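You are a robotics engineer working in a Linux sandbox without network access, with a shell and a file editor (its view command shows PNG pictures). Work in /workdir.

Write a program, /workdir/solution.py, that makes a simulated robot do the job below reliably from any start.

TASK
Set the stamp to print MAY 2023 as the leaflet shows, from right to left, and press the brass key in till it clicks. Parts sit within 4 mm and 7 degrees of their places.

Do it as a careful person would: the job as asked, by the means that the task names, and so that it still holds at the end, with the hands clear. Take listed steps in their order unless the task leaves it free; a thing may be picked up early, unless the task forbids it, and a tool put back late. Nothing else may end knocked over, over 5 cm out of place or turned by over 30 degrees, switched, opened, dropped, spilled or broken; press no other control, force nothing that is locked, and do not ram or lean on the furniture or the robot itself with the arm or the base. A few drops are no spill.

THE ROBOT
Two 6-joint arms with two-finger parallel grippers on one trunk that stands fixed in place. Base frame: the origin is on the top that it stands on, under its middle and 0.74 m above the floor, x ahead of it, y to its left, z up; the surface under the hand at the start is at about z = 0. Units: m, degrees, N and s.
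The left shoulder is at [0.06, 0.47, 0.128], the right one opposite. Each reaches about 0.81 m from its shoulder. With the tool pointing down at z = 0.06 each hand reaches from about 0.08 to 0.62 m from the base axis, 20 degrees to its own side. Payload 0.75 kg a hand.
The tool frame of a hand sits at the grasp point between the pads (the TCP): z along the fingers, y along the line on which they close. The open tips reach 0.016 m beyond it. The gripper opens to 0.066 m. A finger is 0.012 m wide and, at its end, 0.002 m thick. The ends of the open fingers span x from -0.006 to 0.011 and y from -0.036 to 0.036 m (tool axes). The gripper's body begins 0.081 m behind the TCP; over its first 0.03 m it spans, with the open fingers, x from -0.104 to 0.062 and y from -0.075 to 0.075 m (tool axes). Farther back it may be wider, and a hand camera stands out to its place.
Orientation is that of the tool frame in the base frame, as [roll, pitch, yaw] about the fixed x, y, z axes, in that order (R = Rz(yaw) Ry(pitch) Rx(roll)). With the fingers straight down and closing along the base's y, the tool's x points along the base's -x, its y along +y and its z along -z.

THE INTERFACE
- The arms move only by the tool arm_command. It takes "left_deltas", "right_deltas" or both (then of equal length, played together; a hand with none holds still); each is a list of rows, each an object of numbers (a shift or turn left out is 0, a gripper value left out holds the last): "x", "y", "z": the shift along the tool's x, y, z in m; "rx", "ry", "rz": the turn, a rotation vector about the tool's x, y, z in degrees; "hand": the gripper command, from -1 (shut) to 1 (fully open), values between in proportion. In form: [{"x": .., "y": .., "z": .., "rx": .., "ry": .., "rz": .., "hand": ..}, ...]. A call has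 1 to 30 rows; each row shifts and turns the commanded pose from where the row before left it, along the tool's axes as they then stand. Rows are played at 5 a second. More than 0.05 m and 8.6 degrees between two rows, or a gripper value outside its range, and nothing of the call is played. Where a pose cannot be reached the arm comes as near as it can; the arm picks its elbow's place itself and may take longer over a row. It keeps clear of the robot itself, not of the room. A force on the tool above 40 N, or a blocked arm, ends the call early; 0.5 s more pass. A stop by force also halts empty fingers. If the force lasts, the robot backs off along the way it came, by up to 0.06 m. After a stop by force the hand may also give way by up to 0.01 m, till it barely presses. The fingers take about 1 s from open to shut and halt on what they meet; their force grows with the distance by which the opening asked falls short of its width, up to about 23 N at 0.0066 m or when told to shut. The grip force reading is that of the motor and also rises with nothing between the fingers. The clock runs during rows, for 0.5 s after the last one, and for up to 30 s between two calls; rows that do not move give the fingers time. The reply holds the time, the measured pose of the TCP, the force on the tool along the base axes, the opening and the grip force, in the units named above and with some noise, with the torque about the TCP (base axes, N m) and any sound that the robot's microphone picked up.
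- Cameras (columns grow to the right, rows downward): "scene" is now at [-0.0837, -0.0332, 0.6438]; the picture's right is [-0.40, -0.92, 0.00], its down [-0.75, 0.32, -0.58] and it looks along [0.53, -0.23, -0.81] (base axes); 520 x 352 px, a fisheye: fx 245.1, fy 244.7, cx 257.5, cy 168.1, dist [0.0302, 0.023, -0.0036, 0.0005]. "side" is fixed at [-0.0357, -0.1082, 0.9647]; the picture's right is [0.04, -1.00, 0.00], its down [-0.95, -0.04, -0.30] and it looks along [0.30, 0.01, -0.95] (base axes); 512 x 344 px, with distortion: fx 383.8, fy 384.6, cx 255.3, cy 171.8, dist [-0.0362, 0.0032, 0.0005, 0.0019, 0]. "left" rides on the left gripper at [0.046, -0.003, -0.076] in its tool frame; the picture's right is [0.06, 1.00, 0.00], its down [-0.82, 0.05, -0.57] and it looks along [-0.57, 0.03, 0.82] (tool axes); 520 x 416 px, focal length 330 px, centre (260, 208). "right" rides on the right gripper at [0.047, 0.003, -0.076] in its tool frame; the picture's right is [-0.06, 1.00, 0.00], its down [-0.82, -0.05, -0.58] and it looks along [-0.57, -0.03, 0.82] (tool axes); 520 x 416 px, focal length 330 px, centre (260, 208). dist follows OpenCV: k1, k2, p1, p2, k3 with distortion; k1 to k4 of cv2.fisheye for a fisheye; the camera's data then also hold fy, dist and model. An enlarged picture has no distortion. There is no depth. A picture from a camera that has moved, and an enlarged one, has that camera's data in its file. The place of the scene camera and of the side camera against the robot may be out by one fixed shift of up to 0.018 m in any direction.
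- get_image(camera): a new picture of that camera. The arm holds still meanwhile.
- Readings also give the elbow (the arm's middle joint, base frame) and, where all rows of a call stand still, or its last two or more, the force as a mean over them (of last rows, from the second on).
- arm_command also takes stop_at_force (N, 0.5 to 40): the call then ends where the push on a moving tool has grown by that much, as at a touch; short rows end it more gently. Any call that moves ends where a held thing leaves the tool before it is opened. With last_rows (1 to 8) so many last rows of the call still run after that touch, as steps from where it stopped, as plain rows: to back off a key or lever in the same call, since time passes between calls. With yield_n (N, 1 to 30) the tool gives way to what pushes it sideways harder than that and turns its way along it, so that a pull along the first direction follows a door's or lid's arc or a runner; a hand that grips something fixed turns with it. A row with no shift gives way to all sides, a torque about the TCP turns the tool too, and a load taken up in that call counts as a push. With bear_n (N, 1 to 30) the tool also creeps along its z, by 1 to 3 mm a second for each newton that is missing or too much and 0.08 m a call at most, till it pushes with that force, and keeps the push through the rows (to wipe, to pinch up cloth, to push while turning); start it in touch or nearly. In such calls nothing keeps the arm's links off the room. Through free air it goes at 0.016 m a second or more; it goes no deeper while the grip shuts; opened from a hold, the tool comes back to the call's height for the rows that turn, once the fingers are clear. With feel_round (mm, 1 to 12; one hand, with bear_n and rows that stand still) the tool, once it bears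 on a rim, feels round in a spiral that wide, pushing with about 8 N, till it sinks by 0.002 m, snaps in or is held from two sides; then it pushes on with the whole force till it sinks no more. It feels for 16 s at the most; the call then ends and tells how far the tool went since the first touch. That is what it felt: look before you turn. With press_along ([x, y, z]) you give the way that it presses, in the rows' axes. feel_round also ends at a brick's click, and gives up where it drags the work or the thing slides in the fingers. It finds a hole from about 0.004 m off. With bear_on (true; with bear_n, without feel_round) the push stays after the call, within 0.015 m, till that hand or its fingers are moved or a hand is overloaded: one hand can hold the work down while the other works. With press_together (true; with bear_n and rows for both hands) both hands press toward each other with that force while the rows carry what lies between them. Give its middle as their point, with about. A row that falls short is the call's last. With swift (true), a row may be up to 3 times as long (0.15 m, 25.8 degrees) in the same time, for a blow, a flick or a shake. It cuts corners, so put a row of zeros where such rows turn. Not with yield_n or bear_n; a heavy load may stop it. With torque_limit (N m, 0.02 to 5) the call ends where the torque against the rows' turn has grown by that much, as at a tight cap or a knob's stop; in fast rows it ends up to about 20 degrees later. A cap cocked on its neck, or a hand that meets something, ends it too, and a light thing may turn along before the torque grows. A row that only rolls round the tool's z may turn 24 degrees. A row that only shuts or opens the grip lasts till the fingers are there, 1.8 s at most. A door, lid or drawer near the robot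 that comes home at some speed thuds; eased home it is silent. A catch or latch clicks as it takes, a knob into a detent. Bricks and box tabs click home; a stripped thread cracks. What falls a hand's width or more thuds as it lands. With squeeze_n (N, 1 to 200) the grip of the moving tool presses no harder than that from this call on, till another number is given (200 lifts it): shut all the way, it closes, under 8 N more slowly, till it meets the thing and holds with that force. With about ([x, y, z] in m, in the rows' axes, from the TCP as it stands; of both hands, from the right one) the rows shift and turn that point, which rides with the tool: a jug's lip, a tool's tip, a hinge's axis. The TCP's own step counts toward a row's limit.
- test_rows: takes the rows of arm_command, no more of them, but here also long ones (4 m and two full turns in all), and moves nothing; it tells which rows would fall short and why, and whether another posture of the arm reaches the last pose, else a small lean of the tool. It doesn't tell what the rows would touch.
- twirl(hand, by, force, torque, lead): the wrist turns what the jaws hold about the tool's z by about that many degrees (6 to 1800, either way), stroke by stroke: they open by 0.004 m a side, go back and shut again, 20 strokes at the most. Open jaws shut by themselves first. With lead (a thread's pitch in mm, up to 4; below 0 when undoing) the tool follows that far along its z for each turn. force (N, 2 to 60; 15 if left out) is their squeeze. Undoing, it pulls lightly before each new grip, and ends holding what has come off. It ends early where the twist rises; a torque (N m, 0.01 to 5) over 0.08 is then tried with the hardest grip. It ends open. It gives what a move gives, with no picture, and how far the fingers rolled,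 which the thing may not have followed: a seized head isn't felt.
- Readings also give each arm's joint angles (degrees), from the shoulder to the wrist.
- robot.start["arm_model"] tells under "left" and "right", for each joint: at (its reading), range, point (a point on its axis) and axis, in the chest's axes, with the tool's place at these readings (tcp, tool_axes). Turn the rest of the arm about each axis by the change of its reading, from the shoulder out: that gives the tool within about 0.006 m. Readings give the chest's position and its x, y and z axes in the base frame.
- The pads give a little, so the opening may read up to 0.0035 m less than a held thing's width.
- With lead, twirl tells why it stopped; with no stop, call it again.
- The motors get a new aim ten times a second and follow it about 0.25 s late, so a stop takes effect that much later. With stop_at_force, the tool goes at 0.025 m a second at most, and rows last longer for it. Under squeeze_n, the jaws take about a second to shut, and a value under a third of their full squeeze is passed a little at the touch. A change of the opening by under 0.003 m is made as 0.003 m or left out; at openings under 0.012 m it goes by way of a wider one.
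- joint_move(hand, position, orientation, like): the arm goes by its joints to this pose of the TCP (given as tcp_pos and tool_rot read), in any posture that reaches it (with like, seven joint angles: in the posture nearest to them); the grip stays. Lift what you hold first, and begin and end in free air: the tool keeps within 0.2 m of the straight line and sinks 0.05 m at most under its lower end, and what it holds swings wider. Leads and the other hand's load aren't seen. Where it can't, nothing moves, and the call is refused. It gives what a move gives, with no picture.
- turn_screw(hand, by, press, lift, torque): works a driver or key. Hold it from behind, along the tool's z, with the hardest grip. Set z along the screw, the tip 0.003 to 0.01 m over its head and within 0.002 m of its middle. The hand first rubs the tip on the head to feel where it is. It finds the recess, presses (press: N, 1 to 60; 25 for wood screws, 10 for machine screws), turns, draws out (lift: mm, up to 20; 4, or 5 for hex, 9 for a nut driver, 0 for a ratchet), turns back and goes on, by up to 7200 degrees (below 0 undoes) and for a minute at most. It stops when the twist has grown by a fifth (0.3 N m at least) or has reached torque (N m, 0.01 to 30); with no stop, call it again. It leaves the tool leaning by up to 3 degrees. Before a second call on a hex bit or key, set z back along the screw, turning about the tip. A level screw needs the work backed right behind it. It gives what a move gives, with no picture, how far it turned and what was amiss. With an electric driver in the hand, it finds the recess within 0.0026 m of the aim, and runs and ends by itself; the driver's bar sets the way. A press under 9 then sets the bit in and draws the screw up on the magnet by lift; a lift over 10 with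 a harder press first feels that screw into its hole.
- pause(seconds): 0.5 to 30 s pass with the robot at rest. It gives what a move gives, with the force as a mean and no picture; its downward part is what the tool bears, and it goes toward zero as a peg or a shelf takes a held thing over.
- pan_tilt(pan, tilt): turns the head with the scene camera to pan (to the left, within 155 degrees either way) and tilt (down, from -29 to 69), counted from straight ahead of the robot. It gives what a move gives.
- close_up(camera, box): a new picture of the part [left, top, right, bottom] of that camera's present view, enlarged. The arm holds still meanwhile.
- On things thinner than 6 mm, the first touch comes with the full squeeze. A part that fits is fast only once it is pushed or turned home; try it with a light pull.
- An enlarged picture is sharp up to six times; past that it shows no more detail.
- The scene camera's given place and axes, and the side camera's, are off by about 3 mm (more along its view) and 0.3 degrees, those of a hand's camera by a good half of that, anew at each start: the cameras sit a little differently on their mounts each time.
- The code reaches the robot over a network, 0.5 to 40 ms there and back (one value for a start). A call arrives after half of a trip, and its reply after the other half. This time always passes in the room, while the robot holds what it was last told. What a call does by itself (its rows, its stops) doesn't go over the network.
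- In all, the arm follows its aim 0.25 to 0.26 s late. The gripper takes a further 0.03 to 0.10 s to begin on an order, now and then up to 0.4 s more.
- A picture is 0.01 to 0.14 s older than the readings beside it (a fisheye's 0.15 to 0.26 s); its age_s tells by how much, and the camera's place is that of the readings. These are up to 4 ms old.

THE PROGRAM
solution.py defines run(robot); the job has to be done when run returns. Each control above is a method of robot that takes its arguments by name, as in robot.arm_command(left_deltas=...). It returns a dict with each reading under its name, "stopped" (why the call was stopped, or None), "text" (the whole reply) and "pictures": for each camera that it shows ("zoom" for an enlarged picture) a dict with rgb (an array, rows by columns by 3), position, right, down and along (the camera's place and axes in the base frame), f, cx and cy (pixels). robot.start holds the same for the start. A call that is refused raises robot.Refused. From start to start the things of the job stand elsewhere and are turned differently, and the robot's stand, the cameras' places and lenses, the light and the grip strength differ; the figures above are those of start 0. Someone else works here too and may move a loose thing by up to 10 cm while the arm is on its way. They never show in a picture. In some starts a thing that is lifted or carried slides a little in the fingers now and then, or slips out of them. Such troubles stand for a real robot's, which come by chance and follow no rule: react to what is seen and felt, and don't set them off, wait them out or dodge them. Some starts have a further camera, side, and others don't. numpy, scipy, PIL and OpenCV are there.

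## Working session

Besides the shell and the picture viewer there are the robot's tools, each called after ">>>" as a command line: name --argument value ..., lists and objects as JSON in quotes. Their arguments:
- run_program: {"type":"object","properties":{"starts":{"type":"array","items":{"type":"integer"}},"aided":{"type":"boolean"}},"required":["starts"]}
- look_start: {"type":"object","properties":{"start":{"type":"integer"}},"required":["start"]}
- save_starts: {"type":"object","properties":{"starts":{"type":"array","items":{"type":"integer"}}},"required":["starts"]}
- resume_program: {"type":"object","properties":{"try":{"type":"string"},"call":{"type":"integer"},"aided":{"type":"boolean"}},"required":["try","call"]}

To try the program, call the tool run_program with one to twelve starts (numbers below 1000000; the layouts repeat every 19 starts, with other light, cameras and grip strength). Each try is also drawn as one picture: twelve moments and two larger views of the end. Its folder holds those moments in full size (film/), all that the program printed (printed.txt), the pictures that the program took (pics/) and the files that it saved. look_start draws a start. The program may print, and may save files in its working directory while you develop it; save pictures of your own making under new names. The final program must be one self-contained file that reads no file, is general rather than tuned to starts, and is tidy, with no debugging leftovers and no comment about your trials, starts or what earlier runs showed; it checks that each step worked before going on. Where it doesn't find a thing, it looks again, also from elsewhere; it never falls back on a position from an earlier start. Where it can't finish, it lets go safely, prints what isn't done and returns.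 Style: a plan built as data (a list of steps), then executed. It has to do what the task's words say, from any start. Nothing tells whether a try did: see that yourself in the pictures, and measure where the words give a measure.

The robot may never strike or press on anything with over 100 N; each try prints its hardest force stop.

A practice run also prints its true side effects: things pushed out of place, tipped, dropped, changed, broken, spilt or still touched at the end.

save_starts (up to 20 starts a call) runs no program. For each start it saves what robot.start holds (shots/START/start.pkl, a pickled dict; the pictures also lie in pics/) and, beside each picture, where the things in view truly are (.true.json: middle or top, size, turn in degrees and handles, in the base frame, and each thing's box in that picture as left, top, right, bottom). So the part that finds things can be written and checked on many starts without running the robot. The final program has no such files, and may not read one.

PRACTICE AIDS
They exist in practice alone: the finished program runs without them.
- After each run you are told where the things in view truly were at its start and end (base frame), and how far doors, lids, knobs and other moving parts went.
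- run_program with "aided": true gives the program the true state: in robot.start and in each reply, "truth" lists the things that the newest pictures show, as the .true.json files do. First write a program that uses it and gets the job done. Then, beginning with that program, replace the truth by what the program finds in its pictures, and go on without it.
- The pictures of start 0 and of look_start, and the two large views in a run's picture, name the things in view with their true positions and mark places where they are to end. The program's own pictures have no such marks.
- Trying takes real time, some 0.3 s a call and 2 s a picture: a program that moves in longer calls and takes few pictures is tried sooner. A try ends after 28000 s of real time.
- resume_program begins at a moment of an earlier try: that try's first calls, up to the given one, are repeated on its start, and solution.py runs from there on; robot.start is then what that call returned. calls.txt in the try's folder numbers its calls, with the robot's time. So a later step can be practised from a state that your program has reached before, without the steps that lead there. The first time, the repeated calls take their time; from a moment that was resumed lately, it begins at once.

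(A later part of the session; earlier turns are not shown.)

```bash
cd /workdir/dev; cat p8_job.py
```

```text
# ---------------------------------------------------------------- the job

NEAR_TILES = [(x, y) for x in (0.125, -0.065) for y in (0.27, 0.09, -0.09, -0.27)]
FAR_TILES = [(0.3, y) for y in (0.36, 0.18, 0, -0.18, -0.36)] + [(x, y) for x in (0.125, -0.065) for y in (0.45, -0.45)]
# Where a hand looks to learn its errors: the point (y toward its own side), and the camera's heading and slope.
CALIBRATION_VIEWS = [((0.0, 0.03), 90, 20), ((0.04, 0.03), 20, 40), ((0.05, 0.06), -50, 15),
                     ((0.09, 0.22), -80, 40), ((0.0, 0.22), 170, 25), ((0.0, 0.05), 130, 45)]


class Failure(Exception):
    """The job cannot be finished."""


class Listener:
    """The robot, with a note of what its microphone picks up in any call."""

    def __init__(self, robot):
        self.robot, self.start, self.sounds = robot, robot.start, ""

    def __getattr__(self, control):
        def call(**arguments):
            reply = getattr(self.robot, control)(**arguments)
            self.sounds += str(reply.get("heard", ""))
            return reply
        return call

    @property
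    def clicked(self):
        return "snap" in self.sounds or "click" in self.sounds


def sight_lines(arm, tips, point):
    """The directions in which the camera sees a point from these poses of the tip."""
    return unit(point - (tips @ inverse(arm.fingers))[:, :3, 3])


class Job:
    def __init__(self, robot):
        self.robot = Listener(robot)
        self.arms = [Arm(self.robot, "right"), Arm(self.robot, "left")]
        self.active = None
        self.leaflet, self.loose, self.placed = [], [], []

    # What stands where

    @property
    def base(self):
        """The robot's base frame on the bench."""
        return np.mean([arm.ends(arm.errors)[0] @ inverse(arm.shoulder) for arm in self.arms], 0)

    def obstacles(self, but=None):
        parts = [part.box for part in self.loose + self.placed if part is not but]
        return [CRADLE, *HOLDER, *self.leaflet, *robot_boxes(self.base), *parts]

    def terrain(self, but=None):
        return Terrain(self.obstacles(but) + [SLATE], self.base)

    def see(self, arm, held=None):
        return arm.see([part.box for part in self.loose + self.placed], held)

    def scene_view(self, point, half=42):
        """An enlargement of the head's fisheye picture round a point of the slate's level."""
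        ray = unit(carry(inverse(self.head), [*point, SLATE_TOP]))
        middle = np.array([self.lens["cx"], self.lens["cy"]]) + self.lens["f"] * np.arccos(ray[2]) * unit(ray[:2])
        middle = np.clip(middle, half, np.array(self.lens["rgb"].shape[1::-1]) - half)
        box = [int(edge) for edge in np.r_[middle - half, middle + half]]
        return View(self.robot.close_up(camera="scene", box=box)["pictures"]["zoom"], self.head)

    def find_bench(self):
        """Finds the slate with the holder, and the leaflet behind them."""
        for arm in self.arms[::-1]:
            arm.go_by_joints(arm.rest)
        for pan, tilt in (0, 60), (-20, 52), (20, 52):
            self.robot.pan_tilt(pan=pan, tilt=tilt)
            self.lens = self.robot.get_image(camera="scene")["pictures"]["scene"]
            self.head = camera_pose(self.lens)
            overview = self.scene_view((0.28, 0.0), 160)
            self.head = inverse(find_slate(overview)) @ self.head
            views = [self.scene_view(point) for point in NEAR_TILES]
            T = align(views, np.eye(4), bench_model(), spread(15, 1), [40, 20, 10, 5, 3, 2]).T
            fit = align(views, T, bench_model(rails=True), spread(15, 1), [2, 2])
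            if fit.support > 0.5:
                break
        else:
            raise Failure("the slate with the holder is not to be seen")
        self.head = inverse(fit.T) @ self.head
        for view in views + [overview]:
            view.T = self.head
        self.tint = np.median([tint for tint in map(slate_tint, views) if tint is not None], 0)
        overview.log -= self.tint
        self.leaflet = [box for box in [find_leaflet(overview)] if box]
        base = self.head @ inverse(camera_pose(self.lens))
        middle = inverse(base)[:3, 3] * [1, 1, 0]
        for arm in self.arms:
            arm.base = spin(2, turn_vector(base[:3, :3])[2]) @ pose(-middle)

    def calibrate(self, side):
        """Lets a hand look at the bench from several sides, to learn how its readings are out."""
        arm = next(arm for arm in self.arms if arm.side == side)
        mirror = np.sign(arm.shoulder[1, 3])
        for (x, y), heading, slope in CALIBRATION_VIEWS:
            point = np.array([x, mirror * y, 0.03])
            line = (spin(2, -mirror * heading * DEG) @ spin(1, -slope * DEG))[:3, :3] @ -Z
            self.look_at(arm, point, 0.115, lambda tips: 8 * (1 - sight_lines(arm, tips, point) @ line) - 3 * tips[:, 2, 2])
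        if len(arm.sightings) < 3 or arm.tint is None or not arm.fingers_seen:
            raise Failure(f"the {side} hand's camera does not find the bench and the fingers")

    def survey(self, tiles=NEAR_TILES):
        """Finds the loose parts with the head's camera."""
        self.use(None)
        views = [self.scene_view(point) for point in tiles]
        for view in views:
            view.log -= self.tint
        earlier, self.loose = self.loose, [part for part in self.loose if on_holder(part)]
        self.loose += loose_parts(views, self.obstacles())
        for part, before in itertools.product(self.loose, earlier):
            part.recall(before)

    # Moving about

    def use(self, arm):
        """Makes room for this arm by sending the other one to rest."""
        if self.active not in (None, arm):
            self.active.travel(self.active.tip_at(self.active.rest), self.terrain())
        self.active = arm

    def look_at(self, arm, point, distance, wish):
        self.use(arm)
        terrain = self.terrain()
        for tip in viewpoints(arm, point, distance, terrain, wish)[:20]:
            if arm.can_visit(tip, terrain, FULL_OPENING):
                arm.travel(tip, terrain)
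                if arm.opening < FULL_OPENING - MM:
                    arm.open_to(FULL_OPENING)
                return self.see(arm)
        raise Setback(f"the {arm.side} hand has no place to look from")

    def likeliest(self, name):
        """The loose part that is most likely the named one; the bench is searched again while there is none."""
        for tiles in (NEAR_TILES, NEAR_TILES + FAR_TILES, None):
            merits = [part.odds.get(name, -1) + 0.1 * part.upright + min(part.score - 0.35, 0) for part in self.loose]
            if merits and max(merits) > -0.3:
                return self.loose[np.argmax(merits)]
            if tiles:
                self.survey(tiles)
        raise Failure(f"no {name} is to be seen")

    def inspect(self, arm, part, near):
        """Reads a part afresh from close by, with the hand near a pose, and notes what is new round it."""
        joints = arm.joints_for(near)

        def wish(tips):
            end_on = np.abs(sight_lines(arm, tips, part.place) @ part.T[:3, 2])
            return 0.3 * np.linalg.norm(arm.joints_for(tips) - joints, axis=1) + 5 * np.maximum(0.55 - end_on, 0)
        view = self.look_at(arm, part.place, 0.085, wish)
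        self.loose.remove(part)
        seen = identify(arm.zoom(view, part.place, 42 * MM), part.place, 10 * MM, self.obstacles())
        if not seen or seen.score < 0.25:
            raise Setback(f"the {part.name} is not where it was")
        seen.recall(part)
        self.loose.append(seen)
        return seen

    # Handling a part

    def planner(self, part):
        """Plans the way of a part to the next place of the row."""
        right = -CHANNEL_END + sum(other.size[1] for other in self.placed)
        slot = Part(part.name, pose([0, right + part.size[1] / 2, FLOOR + part.size[2] / 2]))
        slot.reversible = part.reversible
        return Planner(self.arms, slot, self.terrain(part), self.obstacles(part))

    def pick(self, planner, part):
        """Picks a part up. Gives the arm, and the part in the frame of its tip."""
        for _, arm, grip, opening in itertools.islice(planner.choices(part), 30):
            self.use(arm)
            if arm.can_visit(part.T @ grip, planner.terrain, opening):
                break
        else:
            raise Failure(f"no hand can get at the {part.name}")
        arm.travel(raised(part.T @ grip), self.terrain())
        arm.open_to(opening)
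        arm.settle(shifted(part.T @ grip, 30 * MM * Z), 2 * MM, 6 * MM, 6 * MM)
        view = self.see(arm)
        screens = [SLATE] + planner.obstacles
        part.T = fit_resting(view, part.T, part.size, screens, 1.5)
        if edge_score(view, part.T, part.size, screens) < 0.1:
            raise Setback(f"the {part.name} is not where it was")
        arm.settle(part.T @ grip, 0.8 * MM)
        arm.open_to(0)
        width = np.abs(grip[:3, 1]) @ part.size
        felt = arm.opening + arm.give
        if abs(felt - width) > 1.6 * MM:
            arm.open_to(opening)
            raise Setback(f"the fingers did not shut on the {part.name}")
        if part.name not in PLAIN:
            arm.give += 0.5 * (width - felt)
        elif abs(felt - width) > abs(felt + width - DEPTH - PLAIN_HEIGHT) + 0.2 * MM:
            arm.open_to(opening)
            arm.rise()
            part.reorient(turn(np.pi / 2 * Y))
            return self.pick(planner, part)
        self.loose.remove(part)
        view = self.see(arm, Part(part.name, inverse(arm.tip) @ part.T))
        T = arm.tip @ between_pads(inverse(arm.tip) @ part.T)
        T = fit_resting(view, pose(T[:3, 3], part.T[:3, :3]), part.size, screens, 1)
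        held = Part(part.name, between_pads(inverse(arm.tip) @ T), scored(view, part.name, T, screens).score)
        arm.rise()
        return arm, self.view_held(arm, held)

    def view_held(self, arm, held):
        """Where a held part is in the fingers now."""
        view = self.see(arm, held)
        if arm.opening < 4 * MM:
            raise Setback(f"the {held.name} slipped out of the fingers")
        return fit_held(view, arm.tip, held, self.obstacles())

    def put(self, planner, arm, held, may_insert):
        """Takes a held part to its slot or, if this grip will not do for that, to the slate. Tells whether it is set."""
        for attempt in range(5):
            grip = inverse(held.T)
            for T, is_slot in planner.targets(arm, grip, may_insert and attempt < 3)[:30]:
                if arm.can_visit(T @ grip, planner.terrain, arm.opening):
                    break
            else:
                raise Failure(f"there is no place for the {held.name}")
            arm.travel(raised(shifted(T @ grip, 8 * MM * is_slot * Y)), planner.terrain)
            done, held = (self.insert if is_slot else self.set_down)(planner, arm, held, T)
            if done:
                return is_slot
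            arm.rise()
        raise Failure(f"the {held.name} cannot be put down")

    def let_go(self, arm, held):
        arm.open_to(np.abs(held.T[1, :3]) @ held.size + 14 * MM)
        arm.rise()

    def set_down(self, planner, arm, held, T):
        arm.settle(shifted(T @ inverse(held.T), 20 * MM * Z), 3 * MM, 6 * MM, 6 * MM)
        seen = self.view_held(arm, held)
        slid = twist_between(held.T, seen.T)
        if np.linalg.norm(slid[:3]) > 2 * MM or np.linalg.norm(slid[3:]) > 4 * DEG:
            return False, seen
        arm.settle(T @ inverse(seen.T), 3 * MM, 0.7 * MM, 3 * MM, tries=4)
        part = Part(held.name, T, 1.0)
        part.handled, part.reversible = True, planner.slot.reversible
        self.let_go(arm, held)
        self.loose.append(part)
        return True, seen

    def insert(self, planner, arm, held, T):
        """Lowers a held part into the channel a little to the left of its place, and slides it home."""
        gap = min(3 * MM, (CHANNEL_END - T[1, 3] - held.size[1] / 2) / 2)
        over = RAIL_TOP - FLOOR + 3 * MM

        def tip(left, up, ahead=0.0):
            return shifted(T, [ahead, left, up]) @ inverse(held.T)
        arm.settle(tip(7 * MM, over + 22 * MM), 2 * MM, 5 * MM, 5 * MM)
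        held = self.view_held(arm, held)
        for ahead in (0, 0, 0.7 * MM, -0.7 * MM):
            if planner.insert_costs(arm, inverse(held.T)[None], 0).min() == np.inf:
                break
            arm.settle(tip(gap + 2 * MM, over + 3 * MM), 1.5 * MM, 3 * MM, 3 * MM)
            held = self.view_held(arm, held)
            arm.settle(tip(gap, over, ahead), np.array([0.45 * MM, gap / 2]), 3 * MM, 2 * MM, tries=6)
            for most in (over + 4 * MM, 6 * MM, 5 * MM):
                miss = twist_between(arm.tip, tip(gap, -0.5 * MM, ahead))
                if miss[2] < -1.5 * MM:
                    arm.shift(np.maximum(miss, [-1, -1, -most, -1, -1, -1]), 5 * MM)
            held = self.view_held(arm, held)
            if (arm.tip @ held.T)[2, 3] < T[2, 3] + 3.5 * MM:
                for _ in range(3):
                    arm.shift(np.r_[0, min(twist_between(arm.tip, tip(-1.5 * MM, 0))[1], 0), 0, 0, 0, 0], 3 * MM)
                self.view_held(arm, held)
                self.let_go(arm, held)
                self.placed.append(Part(held.name, T))
                self.check_last(arm)
                return True, held
        return False, held

    def check_last(self, arm):
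        part = self.placed[-1]
        view = arm.zoom(self.see(arm), part.place, 42 * MM)
        screens = self.obstacles(part)
        return scored(view, part.name, fit_resting(view, part.T, part.size, screens, 1.5), screens)

    def set_part(self, name):
        """Brings the named part into the next place of the row."""
        self.robot.sounds = ""
        for _ in range(14):
            try:
                part = self.likeliest(name)
                choice = next(self.planner(part).choices(part), None)
                if choice is None:
                    raise Failure(f"no hand can get at the {name}")
                if not on_holder(part):
                    part = self.inspect(choice.arm, part, part.T @ choice.grip)
                if part.name != name and (part.upright or part.odds.get(name, -1) < -0.3):
                    continue
                planner = self.planner(part)
                arm, held = self.pick(planner, part)
                if self.put(planner, arm, held, part.upright):
                    return
            except Setback as setback:
                print(f"{setback}; looking again")
                self.active.rise()
                self.survey()
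        raise Failure(f"the {name} could not be set")

    def lock(self):
        """Presses the key in. Its ends look alike but it latches only one way up: if it does not click, it is turned over."""
        for _ in range(4):
            for _ in range(2):
                if not self.robot.clicked:
                    self.press_key()
            if self.robot.clicked:
                return
            print("The key does not click; turning it over")
            key = self.placed.pop()
            key.reorient(turn(np.pi * X) if key.T[2, 2] > 0 else np.eye(3))
            key.handled, key.reversible, key.score = True, False, 1.0
            self.loose.append(key)
            self.set_part("key")
        raise Failure("the key does not click")

    def press_key(self):
        """Pushes on the key with the shut fingertips, harder and harder, till it clicks."""
        block, key = self.placed[-2:]
        tips = shifted(HAND_POSES.reshape(-1, 4, 4), key.place + [0, 1 * MM, key.size[2] / 2])
        room = block.box.distance(carry(tips, finger_points(0, (0, 3, 6, 9)))).min(-1)
        terrain = self.terrain()
        costs = np.array([hand_costs(arm, tips, terrain) + 0.2 * np.linalg.norm(arm.joints_for(tips) - arm.joints, axis=1)
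                          for arm in self.arms]) + penalty(room, 0.5 * MM, 2 * MM) + 20 * (1 + tips[:, 2, 2])
        for k, i in zip(*np.unravel_index(np.argsort(costs, None)[:20], costs.shape)):
            arm, tip = self.arms[k], tips[i]
            self.use(arm)
            if arm.can_visit(tip, terrain, 0):
                break
        else:
            raise Failure("no hand can get at the key")
        arm.travel(raised(tip), terrain)
        arm.open_to(0)
        arm.settle(shifted(tip, 14 * MM * Z), 1.5 * MM, 4 * MM, 4 * MM)
        self.see(arm)
        arm.settle(shifted(tip, 4 * MM * Z), 0.8 * MM, 3 * MM, 3 * MM)
        arm.shift(twist_between(arm.tip, shifted(tip, -2 * MM * Z)), 4 * MM)
        for _ in range(10):
            arm.bear(2.5, tip)
            if self.robot.clicked or arm.force[2] > 29:
                break
        arm.follow([arm.joints - SAG], 6 * MM)
        arm.rise()
        arm.open_to(FULL_OPENING)
        self.check_last(arm)

    def finish(self):
        self.use(None)


def on_holder(part):
    return CRADLE.height_over(part.place[None] * [1, 1, 0])[0] > 0


def between_pads(T):
    """The pose of a part in the tip frame as the shutting fingers leave it: midway and square between them."""
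    axis = T[:3, :3] @ AXES[np.argmax(AXES @ T[1, :3])]
    return nudged(T, np.r_[0, -T[1, 3], 0, np.cross(axis, Y)])


PLAN = [
    ("find the holder", Job.find_bench),
    ("calibrate the left hand", Job.calibrate, "left"),
    ("calibrate the right hand", Job.calibrate, "right"),
    ("find the parts", Job.survey),
    *((f"set the {name}", Job.set_part, name) for name in ROW),
    ("press the key in", Job.lock),
    ("take the hands away", Job.finish),
]


def run(robot):
    job = Job(robot)
    for number, (title, step, *arguments) in enumerate(PLAN):
        try:
            step(job, *arguments)
        except (Failure, Setback, robot.Refused) as trouble:
            print(f"Stopped: {trouble}. Not done: {', '.join(title for title, *_ in PLAN[number:])}.")
            return
    print("The stamp is set to MAY 2023 and locked.")
```

```bash
cd /workdir/dev; cat p6_arm.py p7_plan.py
```

```text
# ---------------------------------------------------------------- the arms

JOINT_LOW = np.array([-76.3, -60, 20, -110, 12, -173]) * DEG
JOINT_HIGH = np.array([76.3, 80, 160, 110, 123, 173]) * DEG
JOINT_EASE = np.array([2.5, 10, 25, 30, 25, 10]) * DEG
ELBOW_ROOM = 0.118      # how far the upper arm may swing out sideways, beyond the robot's own width
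COLUMN = ((0.094, 0.048, 0.029), (0.03, 0.095, 0.04))      # radius, height and berth of the arm's foot and waist
SAG = np.array([0, 1.15, 0.25, 0, 0, 0]) * DEG      # how far the joints hang below their command
PLAY = np.array([0.18, 1.9, 0.8, 0.12, 0.4, 0.12]) * DEG       # how far a command turns back before a joint follows
STIFFNESS = np.array([43, 200, 200, 10, 37, 10])      # N m a radian
# What the readings may be out by: the six joints, the shoulder's pose and the camera's pose on the hand.
FIRST_DOUBT = np.diag(np.r_[[2.5 * DEG] * 6, np.array([12, 12, 3]) * MM, [0.5 * DEG] * 3, [2 * MM] * 3, [0.25 * DEG] * 3] ** 2)
WOBBLE = spread(0.4, 0.1)
Sighting = namedtuple("Sighting", "joints camera weight")


class Setback(Exception):
    """Something went wrong that a fresh look and another attempt may mend."""


class Arm:
    """One arm in the bench frame. Each picture of its camera refines the model of its readings' errors."""

    def __init__(self, robot, side):
        self.robot, self.side = robot, side
        model = robot.start["arm_model"][side]
        points = np.vstack([np.array(model["point"])[1::2], model["tcp"]])
        self.shoulder = pose(points[0] + robot.start["chest position"])
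        self.links = np.linalg.norm(np.diff(points, axis=0), axis=1)
        self.note(robot.start)
        self.aim, self.lead = self.joints, np.zeros(6)      # the command is their sum; the lead takes up the play
        self.mounts = [inverse(self.shoulder @ self.chain(self.joints)) @ camera_pose(robot.start["pictures"][side])]
        self.fingers, self.fingers_seen = inverse(self.mounts[0]) @ TIP, 0.0
        self.base, self.fix = np.eye(4), np.eye(4)
        self.give = 1.1 * MM        # by how much the opening reads less than the width of what is held
        self.errors, self.doubt, self.sightings, self.tint = np.zeros(18), FIRST_DOUBT, [], None

    # Kinematics

    def chain(self, joints):
        """The tool's pose from the shoulder."""
        q = np.moveaxis(joints, -1, 0)
        upper, fore, hand = (pose(length * Z) for length in self.links)
        return spin(2, q[0]) @ spin(1, q[1]) @ upper @ spin(1, q[2]) @ fore @ spin(2, q[3]) @ spin(1, q[4]) @ spin(2, q[5]) @ hand

    def solve(self, T):
        """The joints, elbow up, that give the tool this pose from the shoulder."""
        upper, fore, hand = self.links
        x, y, z = np.moveaxis(T[..., :3, 3] - hand * T[..., :3, 2], -1, 0)
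        elbow = np.arccos(np.clip((x * x + y * y + z * z - upper ** 2 - fore ** 2) / (2 * upper * fore), -1, 1))
        waist = np.arctan2(y, x)
        lift = np.arctan2(np.hypot(x, y), z) - np.arctan2(fore * np.sin(elbow), upper + fore * np.cos(elbow))
        W = spin(1, -lift - elbow) @ spin(2, -waist) @ T
        return np.stack([waist, lift, elbow, np.arctan2(W[..., 1, 2], W[..., 0, 2]),
                         np.arccos(np.clip(W[..., 2, 2], -1, 1)), np.arctan2(W[..., 2, 1], -W[..., 2, 0])], -1)

    @property
    def mount(self):
        first = self.mounts[0]
        return nudged(first, np.mean([twist_between(first, mount) for mount in self.mounts], 0))

    def ends(self, errors):
        """The true poses of the shoulder on the bench and of the camera on the hand."""
        return nudged(self.base @ self.shoulder, errors[6:12]), nudged(TIP @ inverse(self.fingers), errors[12:])

    def camera_at(self, joints, errors):
        root, mount = self.ends(errors)
        return root @ self.chain(joints + errors[:6]) @ mount

    def tip_at(self, joints):
        return self.fix @ self.camera_at(joints, self.errors) @ self.fingers

    def joints_for(self, tips):
        root, mount = self.ends(self.errors)
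        return self.solve(inverse(self.fix @ root) @ tips @ inverse(mount @ self.fingers)) - self.errors[:6]

    def strain(self, tips):
        """The cost of these poses for nearing the joints' limits, the arm's own column or a wall beside it."""
        joints = self.joints_for(tips)
        room = np.minimum(joints - JOINT_LOW, JOINT_HIGH - joints) / JOINT_EASE
        cost = 0.5 * penalty(room, 0, 1).sum(-1)
        waist, lift = np.moveaxis((joints + self.errors[:6])[..., :2], -1, 0)
        swing = self.links[0] * np.sin(lift - 11 * DEG) * np.sin(waist) * np.sign(self.shoulder[1, 3])
        cost += penalty(ELBOW_ROOM - swing, 0, 30 * MM)
        folded = joints[..., 2] > 100 * DEG
        points = carry(self.chain(joints[folded] - SAG) @ TIP, np.vstack([BODY, finger_points(36 * MM, (0, 20))]))
        radius, z = np.hypot(points[..., 0], points[..., 1]), points[..., 2] + self.shoulder[2, 3]
        gaps = [np.hypot(np.maximum(radius - wide, 0), np.maximum(z - high, 0)) - berth for wide, high, berth in COLUMN]
        cost[folded] += 2 * penalty(np.min(gaps, (0, -1)), -6 * MM, 20 * MM)
        return cost

    @property
    def tip(self):
        return self.tip_at(self.joints)

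    # Calibration

    def bench_seen(self, joints, cameras):
        """Where the model puts the bench for each true camera pose, as twists, and their slopes by the errors."""
        twists = []
        for errors in self.errors + np.vstack([np.zeros(18), 1e-5 * np.eye(18)]):
            T = self.camera_at(joints, errors) @ inverse(cameras)
            twists.append(np.c_[T[:, :3, 3], turn_vector(T[:, :3, :3])])
        return twists[0], np.stack(twists[1:] - twists[0], -1) / 1e-5

    def calibrate(self):
        joints, cameras, weights = map(np.array, zip(*self.sightings))
        prior = inverse(FIRST_DOUBT)
        for round_ in range(5):
            twists, slopes = self.bench_seen(joints, cameras)
            misfit = twists[:, None] @ weights @ twists[..., None] * bool(round_)
            pull = np.swapaxes(slopes, 1, 2) @ weights / (1 + misfit / 20)
            self.doubt = inverse(prior + (pull @ slopes).sum(0))
            self.errors = self.errors - self.doubt @ (prior @ self.errors + (pull @ twists[..., None]).sum(0)[:, 0])

    def see(self, screens=(), held=None):
        """A picture from the hand, placed by the edges of the bench. A held part is given in the tip frame."""
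        picture = self.robot.get_image(camera=self.side)["pictures"][self.side]
        self.mounts.append(inverse(self.shoulder @ self.chain(self.joints)) @ camera_pose(picture))
        joints = self.solve(inverse(self.shoulder) @ camera_pose(picture) @ inverse(self.mount))
        if self.fingers_seen < 0.96 and self.opening > FULL_OPENING - MM:
            self.find_fingers(picture)
        view = View(picture, self.camera_at(joints, self.errors))
        hide_fingers(view, view.T @ self.fingers, self.opening)
        if held:
            cover(view.blind, view, Box(view.T @ self.fingers @ held.T, held.size + 6 * MM))
        slopes = self.bench_seen(joints[None], view.T[None])[1][0]
        wobble = lever(-view.eye) @ WOBBLE @ lever(-view.eye).T
        fit = locate_bench(view, slopes @ self.doubt @ slopes.T + wobble, screens)
        view.T = inverse(fit.T) @ view.T
        if fit.support > (0.4 if len(self.sightings) > 3 else 0.6):
            self.sightings.append(Sighting(joints, view.T, fit.information @ inverse(np.eye(6) + wobble @ fit.information)))
            self.calibrate()
            self.fix = view.T @ inverse(self.camera_at(joints, self.errors))
        self.joints = joints
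        if self.tint is None:
            self.tint = slate_tint(view)
        return self.finish(picture)

    def finish(self, picture):
        view = View(picture, self.tip @ inverse(self.fingers))
        hide_fingers(view, self.tip, self.opening)
        if self.tint is not None:
            view.log -= self.tint
        return view

    def zoom(self, view, point, radius):
        """An enlargement of the picture just taken, round a point."""
        half = radius * view.f / view.depth(point)
        middle = np.clip(view.project(point), half, view.size - half)
        box = [int(edge) for edge in np.r_[middle - half, middle + half]]
        return self.finish(self.robot.close_up(camera=self.side, box=box)["pictures"]["zoom"])

    def find_fingers(self, picture):
        """Measures where the open fingers end, as seen from the camera."""
        view, model, fits = View(picture, inverse(self.fingers)), finger_model(self.opening), []
        for farther in np.arange(-10, 11, 2.5) * MM:
            T = pose(farther * unit(-view.eye))
            shift = view.T[:3, :2] @ best_shift(view, T, model, 20) * view.depth(T[:3, 3]) / view.f
            fits.append(align([view], shifted(T, shift), model, spread(2.5, 0.1), [4, 3, 2, 2]))
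        fit = max(fits, key=lambda fit: fit.support)
        if fit.support > max(self.fingers_seen, 0.85):
            self.fingers, self.fingers_seen = self.fingers @ fit.T, fit.support

    # Motion

    def note(self, reply):
        turned = Rotation.from_euler("xyz", reply[self.side + "_tool_rot"], degrees=True).as_matrix()
        self.joints = self.solve(inverse(self.shoulder) @ pose(reply[self.side + "_tcp_pos"], turned))
        self.opening = reply[self.side + "_opening"]
        self.force = np.array(reply[self.side + "_contact_force"])
        self.reply = reply

    def rows(self, path):
        """The rows that take the command through these joint angles."""
        poses = self.chain(np.vstack([self.aim + self.lead, path]))
        steps = inverse(poses[:-1]) @ poses[1:]
        values = np.c_[steps[:, :3, 3], turn_vector(steps[:, :3, :3]) / DEG]
        return [dict(zip(("x", "y", "z", "rx", "ry", "rz"), row)) for row in values.tolist()]

    def command(self, rows, **options):
        self.note(self.robot.arm_command(**{self.side + "_deltas": rows}, **options))
        return self.reply["stopped"]

    def paced(self, path, stride):
        """A path of joint angles from the present command, cut into even rows that start and end gently."""
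        path = np.vstack([self.aim + self.lead, path])
        steps = np.array([list(row.values()) for row in self.rows(path[1:])])
        effort = np.maximum(np.linalg.norm(steps[:, :3], axis=1) / stride, np.linalg.norm(steps[:, 3:], axis=1) / 7.5)
        way = np.r_[0, np.cumsum(effort + 1e-9)]
        count = np.arange(int(way[-1] + 2.9) if way[-1] > 0.3 else 1)
        marks = np.cumsum(np.minimum(np.minimum(0.5 + 0.4 * count, 0.25 + 0.4 * count[::-1]), 1))
        return np.stack([np.interp(marks / marks[-1] * way[-1], way, angles) for angles in path.T], 1)

    def follow(self, path, stride):
        """Takes the aim through these joint angles; the command of each joint leads it by half of the play."""
        leads = [self.lead]
        for step in np.diff(np.vstack([self.aim, path]), axis=0):
            leads.append(np.clip(leads[-1] + 20 * step, -PLAY / 2, PLAY / 2))
        commands = self.paced(np.add(path, leads[1:]), stride)
        for piece in np.array_split(commands, -(-len(commands) // 30)):
            stopped = self.command(self.rows(piece))
            self.aim, self.lead = piece[-1] - leads[-1], leads[-1]
            if stopped:
                self.back_off()
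                raise Setback(f"the {self.side} arm was stopped: {stopped}")

    def shift(self, twist, stride=15 * MM):
        """Moves the aim straight by as much as the tip is to move, but never far beyond joints that are held up."""
        path = self.joints_for(np.array([nudged(self.tip, share * twist) for share in np.linspace(0, 1, 9)]))
        self.follow(path[1:] + np.clip(self.aim + SAG - path[0], -1.5 * DEG, 1.5 * DEG) - SAG, stride)

    def rise(self, height=HOVER):
        self.shift(np.r_[0, 0, max(height - self.tip[2, 3], 0) + 10 * MM, 0, 0, 0], 25 * MM)

    def settle(self, goal, across, above=1 * MM, below=1.5 * MM, tries=10):
        """Brings the tip to a pose by the readings, within across (in x and y) of it. Tells whether it got there."""
        for attempt in range(tries + 1):
            miss = twist_between(self.tip, goal)
            off = np.r_[np.abs(miss[:2]) > across, not -above < miss[2] < below, [np.linalg.norm(miss[3:]) > 1 * DEG] * 3]
            if attempt == tries or not off.any():
                return not off.any()
            self.shift(miss * np.where(off, 0.85, [0.5, 0.5, 0, 0.5, 0.5, 0.5]))

    def bear(self, force, goal):
        """Adds to the downward push of the tip by flexing each joint as that force would, and steers it back over a goal."""
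        slopes = (self.tip_at(self.joints + 1e-5 * np.eye(6))[:, 2, 3] - self.tip[2, 3]) / 1e-5
        back = self.joints_for(nudged(self.tip, twist_between(self.tip, goal) * [1, 1, 0, 1, 1, 1])) - self.joints
        self.follow([self.aim + back - slopes * force / STIFFNESS], 6 * MM)

    def route(self, start, goal, terrain):
        """Commands for the joints from those at start to a pose, arching over what stands between."""
        tips = self.tip_at(np.linspace(start, self.joints_for(goal), 41))
        arch = np.sin(np.linspace(0, np.pi, 41)) ** 0.5
        lack = np.maximum((10 + 20 * arch) * MM - terrain.headroom(tips, LOADED_HAND), 0)
        lack = sliding_window_view(np.pad(lack, 4), 9).max(1)
        tips[:, 2, 3] += np.convolve(np.pad(lack, 2, "edge"), np.ones(5) / 5, "valid")
        return self.joints_for(np.concatenate([tips, goal[None]])) - SAG

    def travel(self, goal, terrain):
        self.follow(self.route(self.aim + SAG, goal, terrain), 40 * MM)

    def can_visit(self, goal, terrain, opening):
        """Asks the robot whether it can go over a pose and down to it."""
        path = np.vstack([self.route(self.aim + SAG, raised(goal), terrain)[::3], self.joints_for(goal) - SAG])
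        rows = [dict(row, hand=grip_for(opening)) for row in self.rows(path)]
        return "every row is in reach" in self.robot.test_rows(**{self.side + "_deltas": rows})

    def open_to(self, opening):
        """Opens or shuts the fingers."""
        self.command([{"hand": grip_for(opening)}])

    def go_by_joints(self, joints):
        T = self.shoulder @ self.chain(joints)
        angles = Rotation.from_matrix(T[:3, :3]).as_euler("xyz", degrees=True)
        self.note(self.robot.joint_move(hand=self.side, position=T[:3, 3].tolist(), orientation=angles.tolist()))
        self.aim, self.lead = joints, np.zeros(6)

    def back_off(self):
        """Lifts the hand after a call that did not run as commanded, and commands it afresh from there."""
        up = self.tip[2, :3] * np.clip(HOVER + 15 * MM - self.tip[2, 3], 10 * MM, 0.12) / 4
        self.command([dict(zip("xyz", up.tolist()))] * 4)
        self.go_by_joints(self.joints - SAG)

    @property
    def rest(self):
        """The joints at which the arm is out of the way."""
        return self.solve(inverse(self.shoulder) @ pose([0.28, np.copysign(0.44, self.shoulder[1, 3]), 0.27]) @ spin(1, np.pi))


# ---------------------------------------------------------------- choosing grips and places to regrip
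# A grip is the pose of the hand's tip in the part's frame: one of the directions, shifted by one of the offsets.

LEANS, YAWS = np.arange(-55, 56, 5) * DEG, np.arange(0, 360, 15) * DEG
HAND_POSES = spin(2, YAWS)[:, None] @ spin(1, np.pi + LEANS)
AXES = np.vstack([np.eye(3), -np.eye(3)])
DIRECTIONS = np.concatenate([pose(axes=next(R for R in SQUARE_TURNS if R[:, 1] @ axis > 0.5)) @ spin(1, np.arange(0, 360, 5) * DEG)
                             for axis in AXES])
OFFSETS = np.array([pose([x * MM, 0, z * MM]) for x in range(-7, 8) for z in np.arange(-7.5, 7, 1.5)])
RESTS = np.array([spin(2, YAWS) @ pose(axes=next(R for R in SQUARE_TURNS if R[2] @ axis > 0.5)) for axis in AXES])
ROW_TOP = FLOOR + BLOCK_HEIGHT + RELIEF
FINGER_OUTLINE = np.vstack([finger_section(back * MM, 0, 1)[[0, 3]] for back in range(0, 36, 2)])
TRANSFER = 2.5      # the cost of picking a part up once more
Choice = namedtuple("Choice", "cost arm grip opening")


def face_up(T):
    """Which of the axes of a part at rest points up."""
    return int(np.argmax(AXES @ T[2, :3]))


def hand_costs(arm, tips, terrain):
    """The cost of coming down to these poses, for all but the ends of the fingers."""
    lean = np.arccos(np.clip(-tips[..., 2, 2], -1, 1))
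    cost = 0.4 * (lean / (45 * DEG)) ** 2 + np.maximum(arm.strain(tips), arm.strain(raised(tips)))
    return cost + penalty(terrain.headroom(tips, BODY), 4 * MM, 16 * MM)


def hold_costs(size, grips):
    """The cost of grips for how little of the pads lies on the part, and how far from its middle."""
    backs, widths = np.meshgrid(np.arange(1, 26, 2) * MM, np.arange(-8, 11, 1.5) * MM)
    on_pad = (widths > -5.15 * MM - 0.15 * backs) & (widths < 5.15 * MM + 0.235 * backs)
    pad = np.stack([widths, 0 * backs, -backs], -1)[on_pad]
    touch = (np.abs(carry(np.float32(grips), np.float32(pad))) < size / 2).all(-1)
    middle = carry(grips, (touch @ pad / np.maximum(touch.sum(-1, keepdims=True), 1))[..., None, :])[..., 0, :]
    return 1.5 * penalty(3.0 * touch.sum(-1), 25, 170) + 0.3 * (np.linalg.norm(middle, axis=-1) / (8 * MM)) ** 2


def floor_room(size, up, grips):
    """How far the fingers' ends stay above the surface on which the part rests with this axis up."""
    return (carry(grips, FINGER_OUTLINE[:2]) @ up).min(-1) + np.abs(up) @ size / 2


def slot_room(tips, slot):
    """How far the fingers stay above the rails, and from the part on the right."""
    points = carry(tips, FINGER_OUTLINE)
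    beside = np.maximum(points[..., 1] - slot.place[1] + slot.size[1] / 2, points[..., 2] - ROW_TOP - 2 * MM)
    return points[..., 2].min(-1) - RAIL_TOP, beside.min(-1)


def usable(R):
    """Whether the fingers close level and point down steeply enough."""
    return (np.abs(R[..., 2, 1]) < 0.15) & (R[..., 2, 2] < -np.cos(LEANS[-1] + 2 * DEG))


def free_places(obstacles):
    """Places on the slate with room to set a part down, spread out."""
    places = grid(np.arange(-60, 125, 10) * MM, np.arange(-250, 255, 10) * MM, SLATE_TOP).reshape(-1, 3)
    room = np.minimum(np.min([box.distance(places + 5 * MM * Z) for box in obstacles], 0), 60 * MM)
    merit = np.where(room > 34 * MM, room - 0.1 * np.abs(places[:, 1]), -np.inf)
    chosen = []
    while len(chosen) < 18 and merit.max() > -np.inf:
        chosen.append(places[merit.argmax()])
        merit[np.linalg.norm(places - chosen[-1], axis=1) < 55 * MM] = -np.inf
    return np.array(chosen)


class Planner:
    """The cheapest way to get one part into its slot, by way of the slate where it has to be turned or handed over.

    A part goes into the slot only from standing upright, where its character can be read.
    """

    def __init__(self, arms, slot, terrain, obstacles):
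        self.arms, self.slot, self.terrain, self.obstacles = arms, slot, terrain, obstacles
        size = slot.size
        flips = [np.eye(4), spin(2, np.pi), spin(0, np.pi), spin(1, np.pi)]
        self.slots = slot.T @ np.array(flips[:4 if slot.reversible else 2 if slot.name in ("0", *PLAIN) else 1])
        self.upright = (np.abs(AXES[:, 2]) if slot.reversible else AXES[:, 2]) > 0.5
        self.grips = DIRECTIONS[:, None] @ OFFSETS
        self.hold = hold_costs(size, self.grips)
        self.floor = np.array([penalty(floor_room(size, up, self.grips), 1.5 * MM, 4.5 * MM) for up in AXES])
        self.insert = np.full((len(arms),) + self.hold.shape, np.inf)
        apt = (self.hold < np.inf) & usable(self.slots[:, None] @ DIRECTIONS).any(0)[:, None]
        self.insert[:, apt] = [self.insert_costs(arm, self.grips[apt], 1).min(0) for arm in arms]
        places = free_places(obstacles)
        self.rests = np.array([[shifted(rest, place + np.abs(up) @ size / 2 * Z) for up, rest in zip(AXES, RESTS)]
                               for place in places])
        R = (RESTS[:, :, None] @ DIRECTIONS)[..., :3, :3]
        yaw = np.round(np.arctan2(-R[..., 0, 1], R[..., 1, 1]) / YAWS[1]).astype(int) % len(YAWS)
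        lean = np.clip(np.round((np.arctan2(R[..., 2, 0], -R[..., 2, 2]) - LEANS[0]) / (5 * DEG)), 0, len(LEANS) - 1).astype(int)
        tips = np.array([shifted(HAND_POSES, place + 6 * MM * Z) for place in places])
        reach = np.array([np.where(usable(R), hand_costs(arm, tips, terrain)[:, yaw, lean], np.inf) for arm in arms])
        self.values = np.full(self.rests.shape[:3], np.inf)       # by place, face up and yaw
        for _ in range(4):
            stage = (reach + self.values[..., None]).min((1, 3))
            self.stage = (stage[..., None] + self.floor).min(1) + TRANSFER
            take = np.stack([self.grip_costs(face).min(-1) for face in range(6)], 1)
            self.values = (reach + take[:, None, :, None]).min((0, -1))

    def insert_costs(self, arm, grips, margin):
        """By pose of the slot and grip, the cost of setting the part; margin 1 leaves room for a grip that comes out amiss."""
        tips = self.slots[:, None] @ grips
        over, beside = slot_room(tips, self.slot)
        costs = penalty(over, (0.3 + 1.2 * margin) * MM, 4.5 * MM) + 1.5 * penalty(beside, (margin - 0.3) * MM, 3 * MM)
        good = (costs < np.inf) & usable(tips) & (np.abs(tips[..., 0, 1]) > 0.5)
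        costs[good] += 2 * hand_costs(arm, shifted(tips[good], 2 * MM * margin * Y), self.terrain)
        return np.where(good, costs, np.inf)

    def grip_costs(self, face):
        """By arm, direction and offset, the cost from gripping a part that rests with this face up to the end."""
        return self.hold + self.floor[face] + (np.minimum(self.stage, self.insert) if self.upright[face] else self.stage)

    def choices(self, part):
        """Ways to pick the part up, the best first, one for each arm and direction."""
        tips = part.T @ DIRECTIONS
        ways = np.flatnonzero(usable(tips))
        near = [box for box in self.obstacles + [SLATE] if box.distance(part.place) < 50 * MM
                and box.corners()[:, 2].max() > level_of(part.place) + MM]
        found = []
        for arm, costs in zip(self.arms, self.grip_costs(face_up(part.T))):
            for way, reach in zip(ways, hand_costs(arm, shifted(tips[ways], -2 * MM * Z), self.terrain)):
                found.append((reach + costs[way].min(), arm, way, costs[way]))
        ready = []
        for bound, arm, way, costs in sorted(found, key=lambda f: f[0]) + [(np.inf,) * 4]:
            ready.sort(key=lambda choice: choice.cost)
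            while ready and ready[0].cost < bound:
                yield ready.pop(0)
            if bound == np.inf:
                return
            grips = self.grips[way, costs < np.inf]
            tips = part.T @ grips
            costs = costs[costs < np.inf] + hand_costs(arm, tips, self.terrain)
            width = np.abs(DIRECTIONS[way, :3, 1]) @ part.size
            options = []
            for gap, extra in ((6 * MM, 0), (2.5 * MM, 0.4)):
                fingers = np.vstack([finger_points(width + 2 * g, (0, 3, 6, 10, 14, 19, 24, 30, 36)) for g in (0, gap)])
                room = np.min([box.distance(carry(tips, fingers)).min(-1) for box in near] + [np.ones(len(tips))], 0)
                total = costs + extra + 2 * penalty(room, 1 * MM, 6 * MM)
                options.append(Choice(total.min(), arm, grips[total.argmin()], width + 2 * gap))
            ready.append(min(options, key=lambda choice: choice.cost))

    def targets(self, arm, grip, may_insert):
        """Poses to which a part in this grip can go, the best first, and whether each is the slot."""
        rests = self.rests.reshape(-1, 4, 4)
        floor = np.array([penalty(floor_room(self.slot.size, up, grip), 0, 4.5 * MM) for up in AXES])
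        stage = (self.values + floor[:, None]).ravel() + TRANSFER + np.linalg.norm(rests[:, :2, 3], axis=1)
        stage += np.where(usable(rests @ grip), hand_costs(arm, rests @ grip, self.terrain), np.inf)
        insert = np.where(may_insert, self.insert_costs(arm, grip[None], 0)[:, 0], np.inf)
        poses, costs = np.concatenate([self.slots, rests]), np.r_[np.minimum(insert, np.where(insert < np.inf, TRANSFER, np.inf)), stage]
        return [(poses[i], i < len(self.slots)) for i in np.argsort(costs) if costs[i] < np.inf]


VIEW_POSES = (spin(2, YAWS)[:, None, None] @ spin(1, np.pi + np.array([-30, -15, 0, 15, 30]) * DEG)[:, None]
              @ spin(0, np.array([-30, -15, 0, 15, 30]) * DEG)).reshape(-1, 4, 4)


def viewpoints(arm, point, distance, terrain, wish):
    """Poses of the tip from which the camera sees a point between the open fingers, the best first."""
    tips = shifted(VIEW_POSES, point) @ pose([0.3 * distance, 0, -distance])
    costs = hand_costs(arm, tips, terrain) + penalty(terrain.headroom(tips, LOADED_HAND), 15 * MM, 30 * MM) + wish(tips)
    return [tips[i] for i in np.argsort(costs) if costs[i] < np.inf]
```

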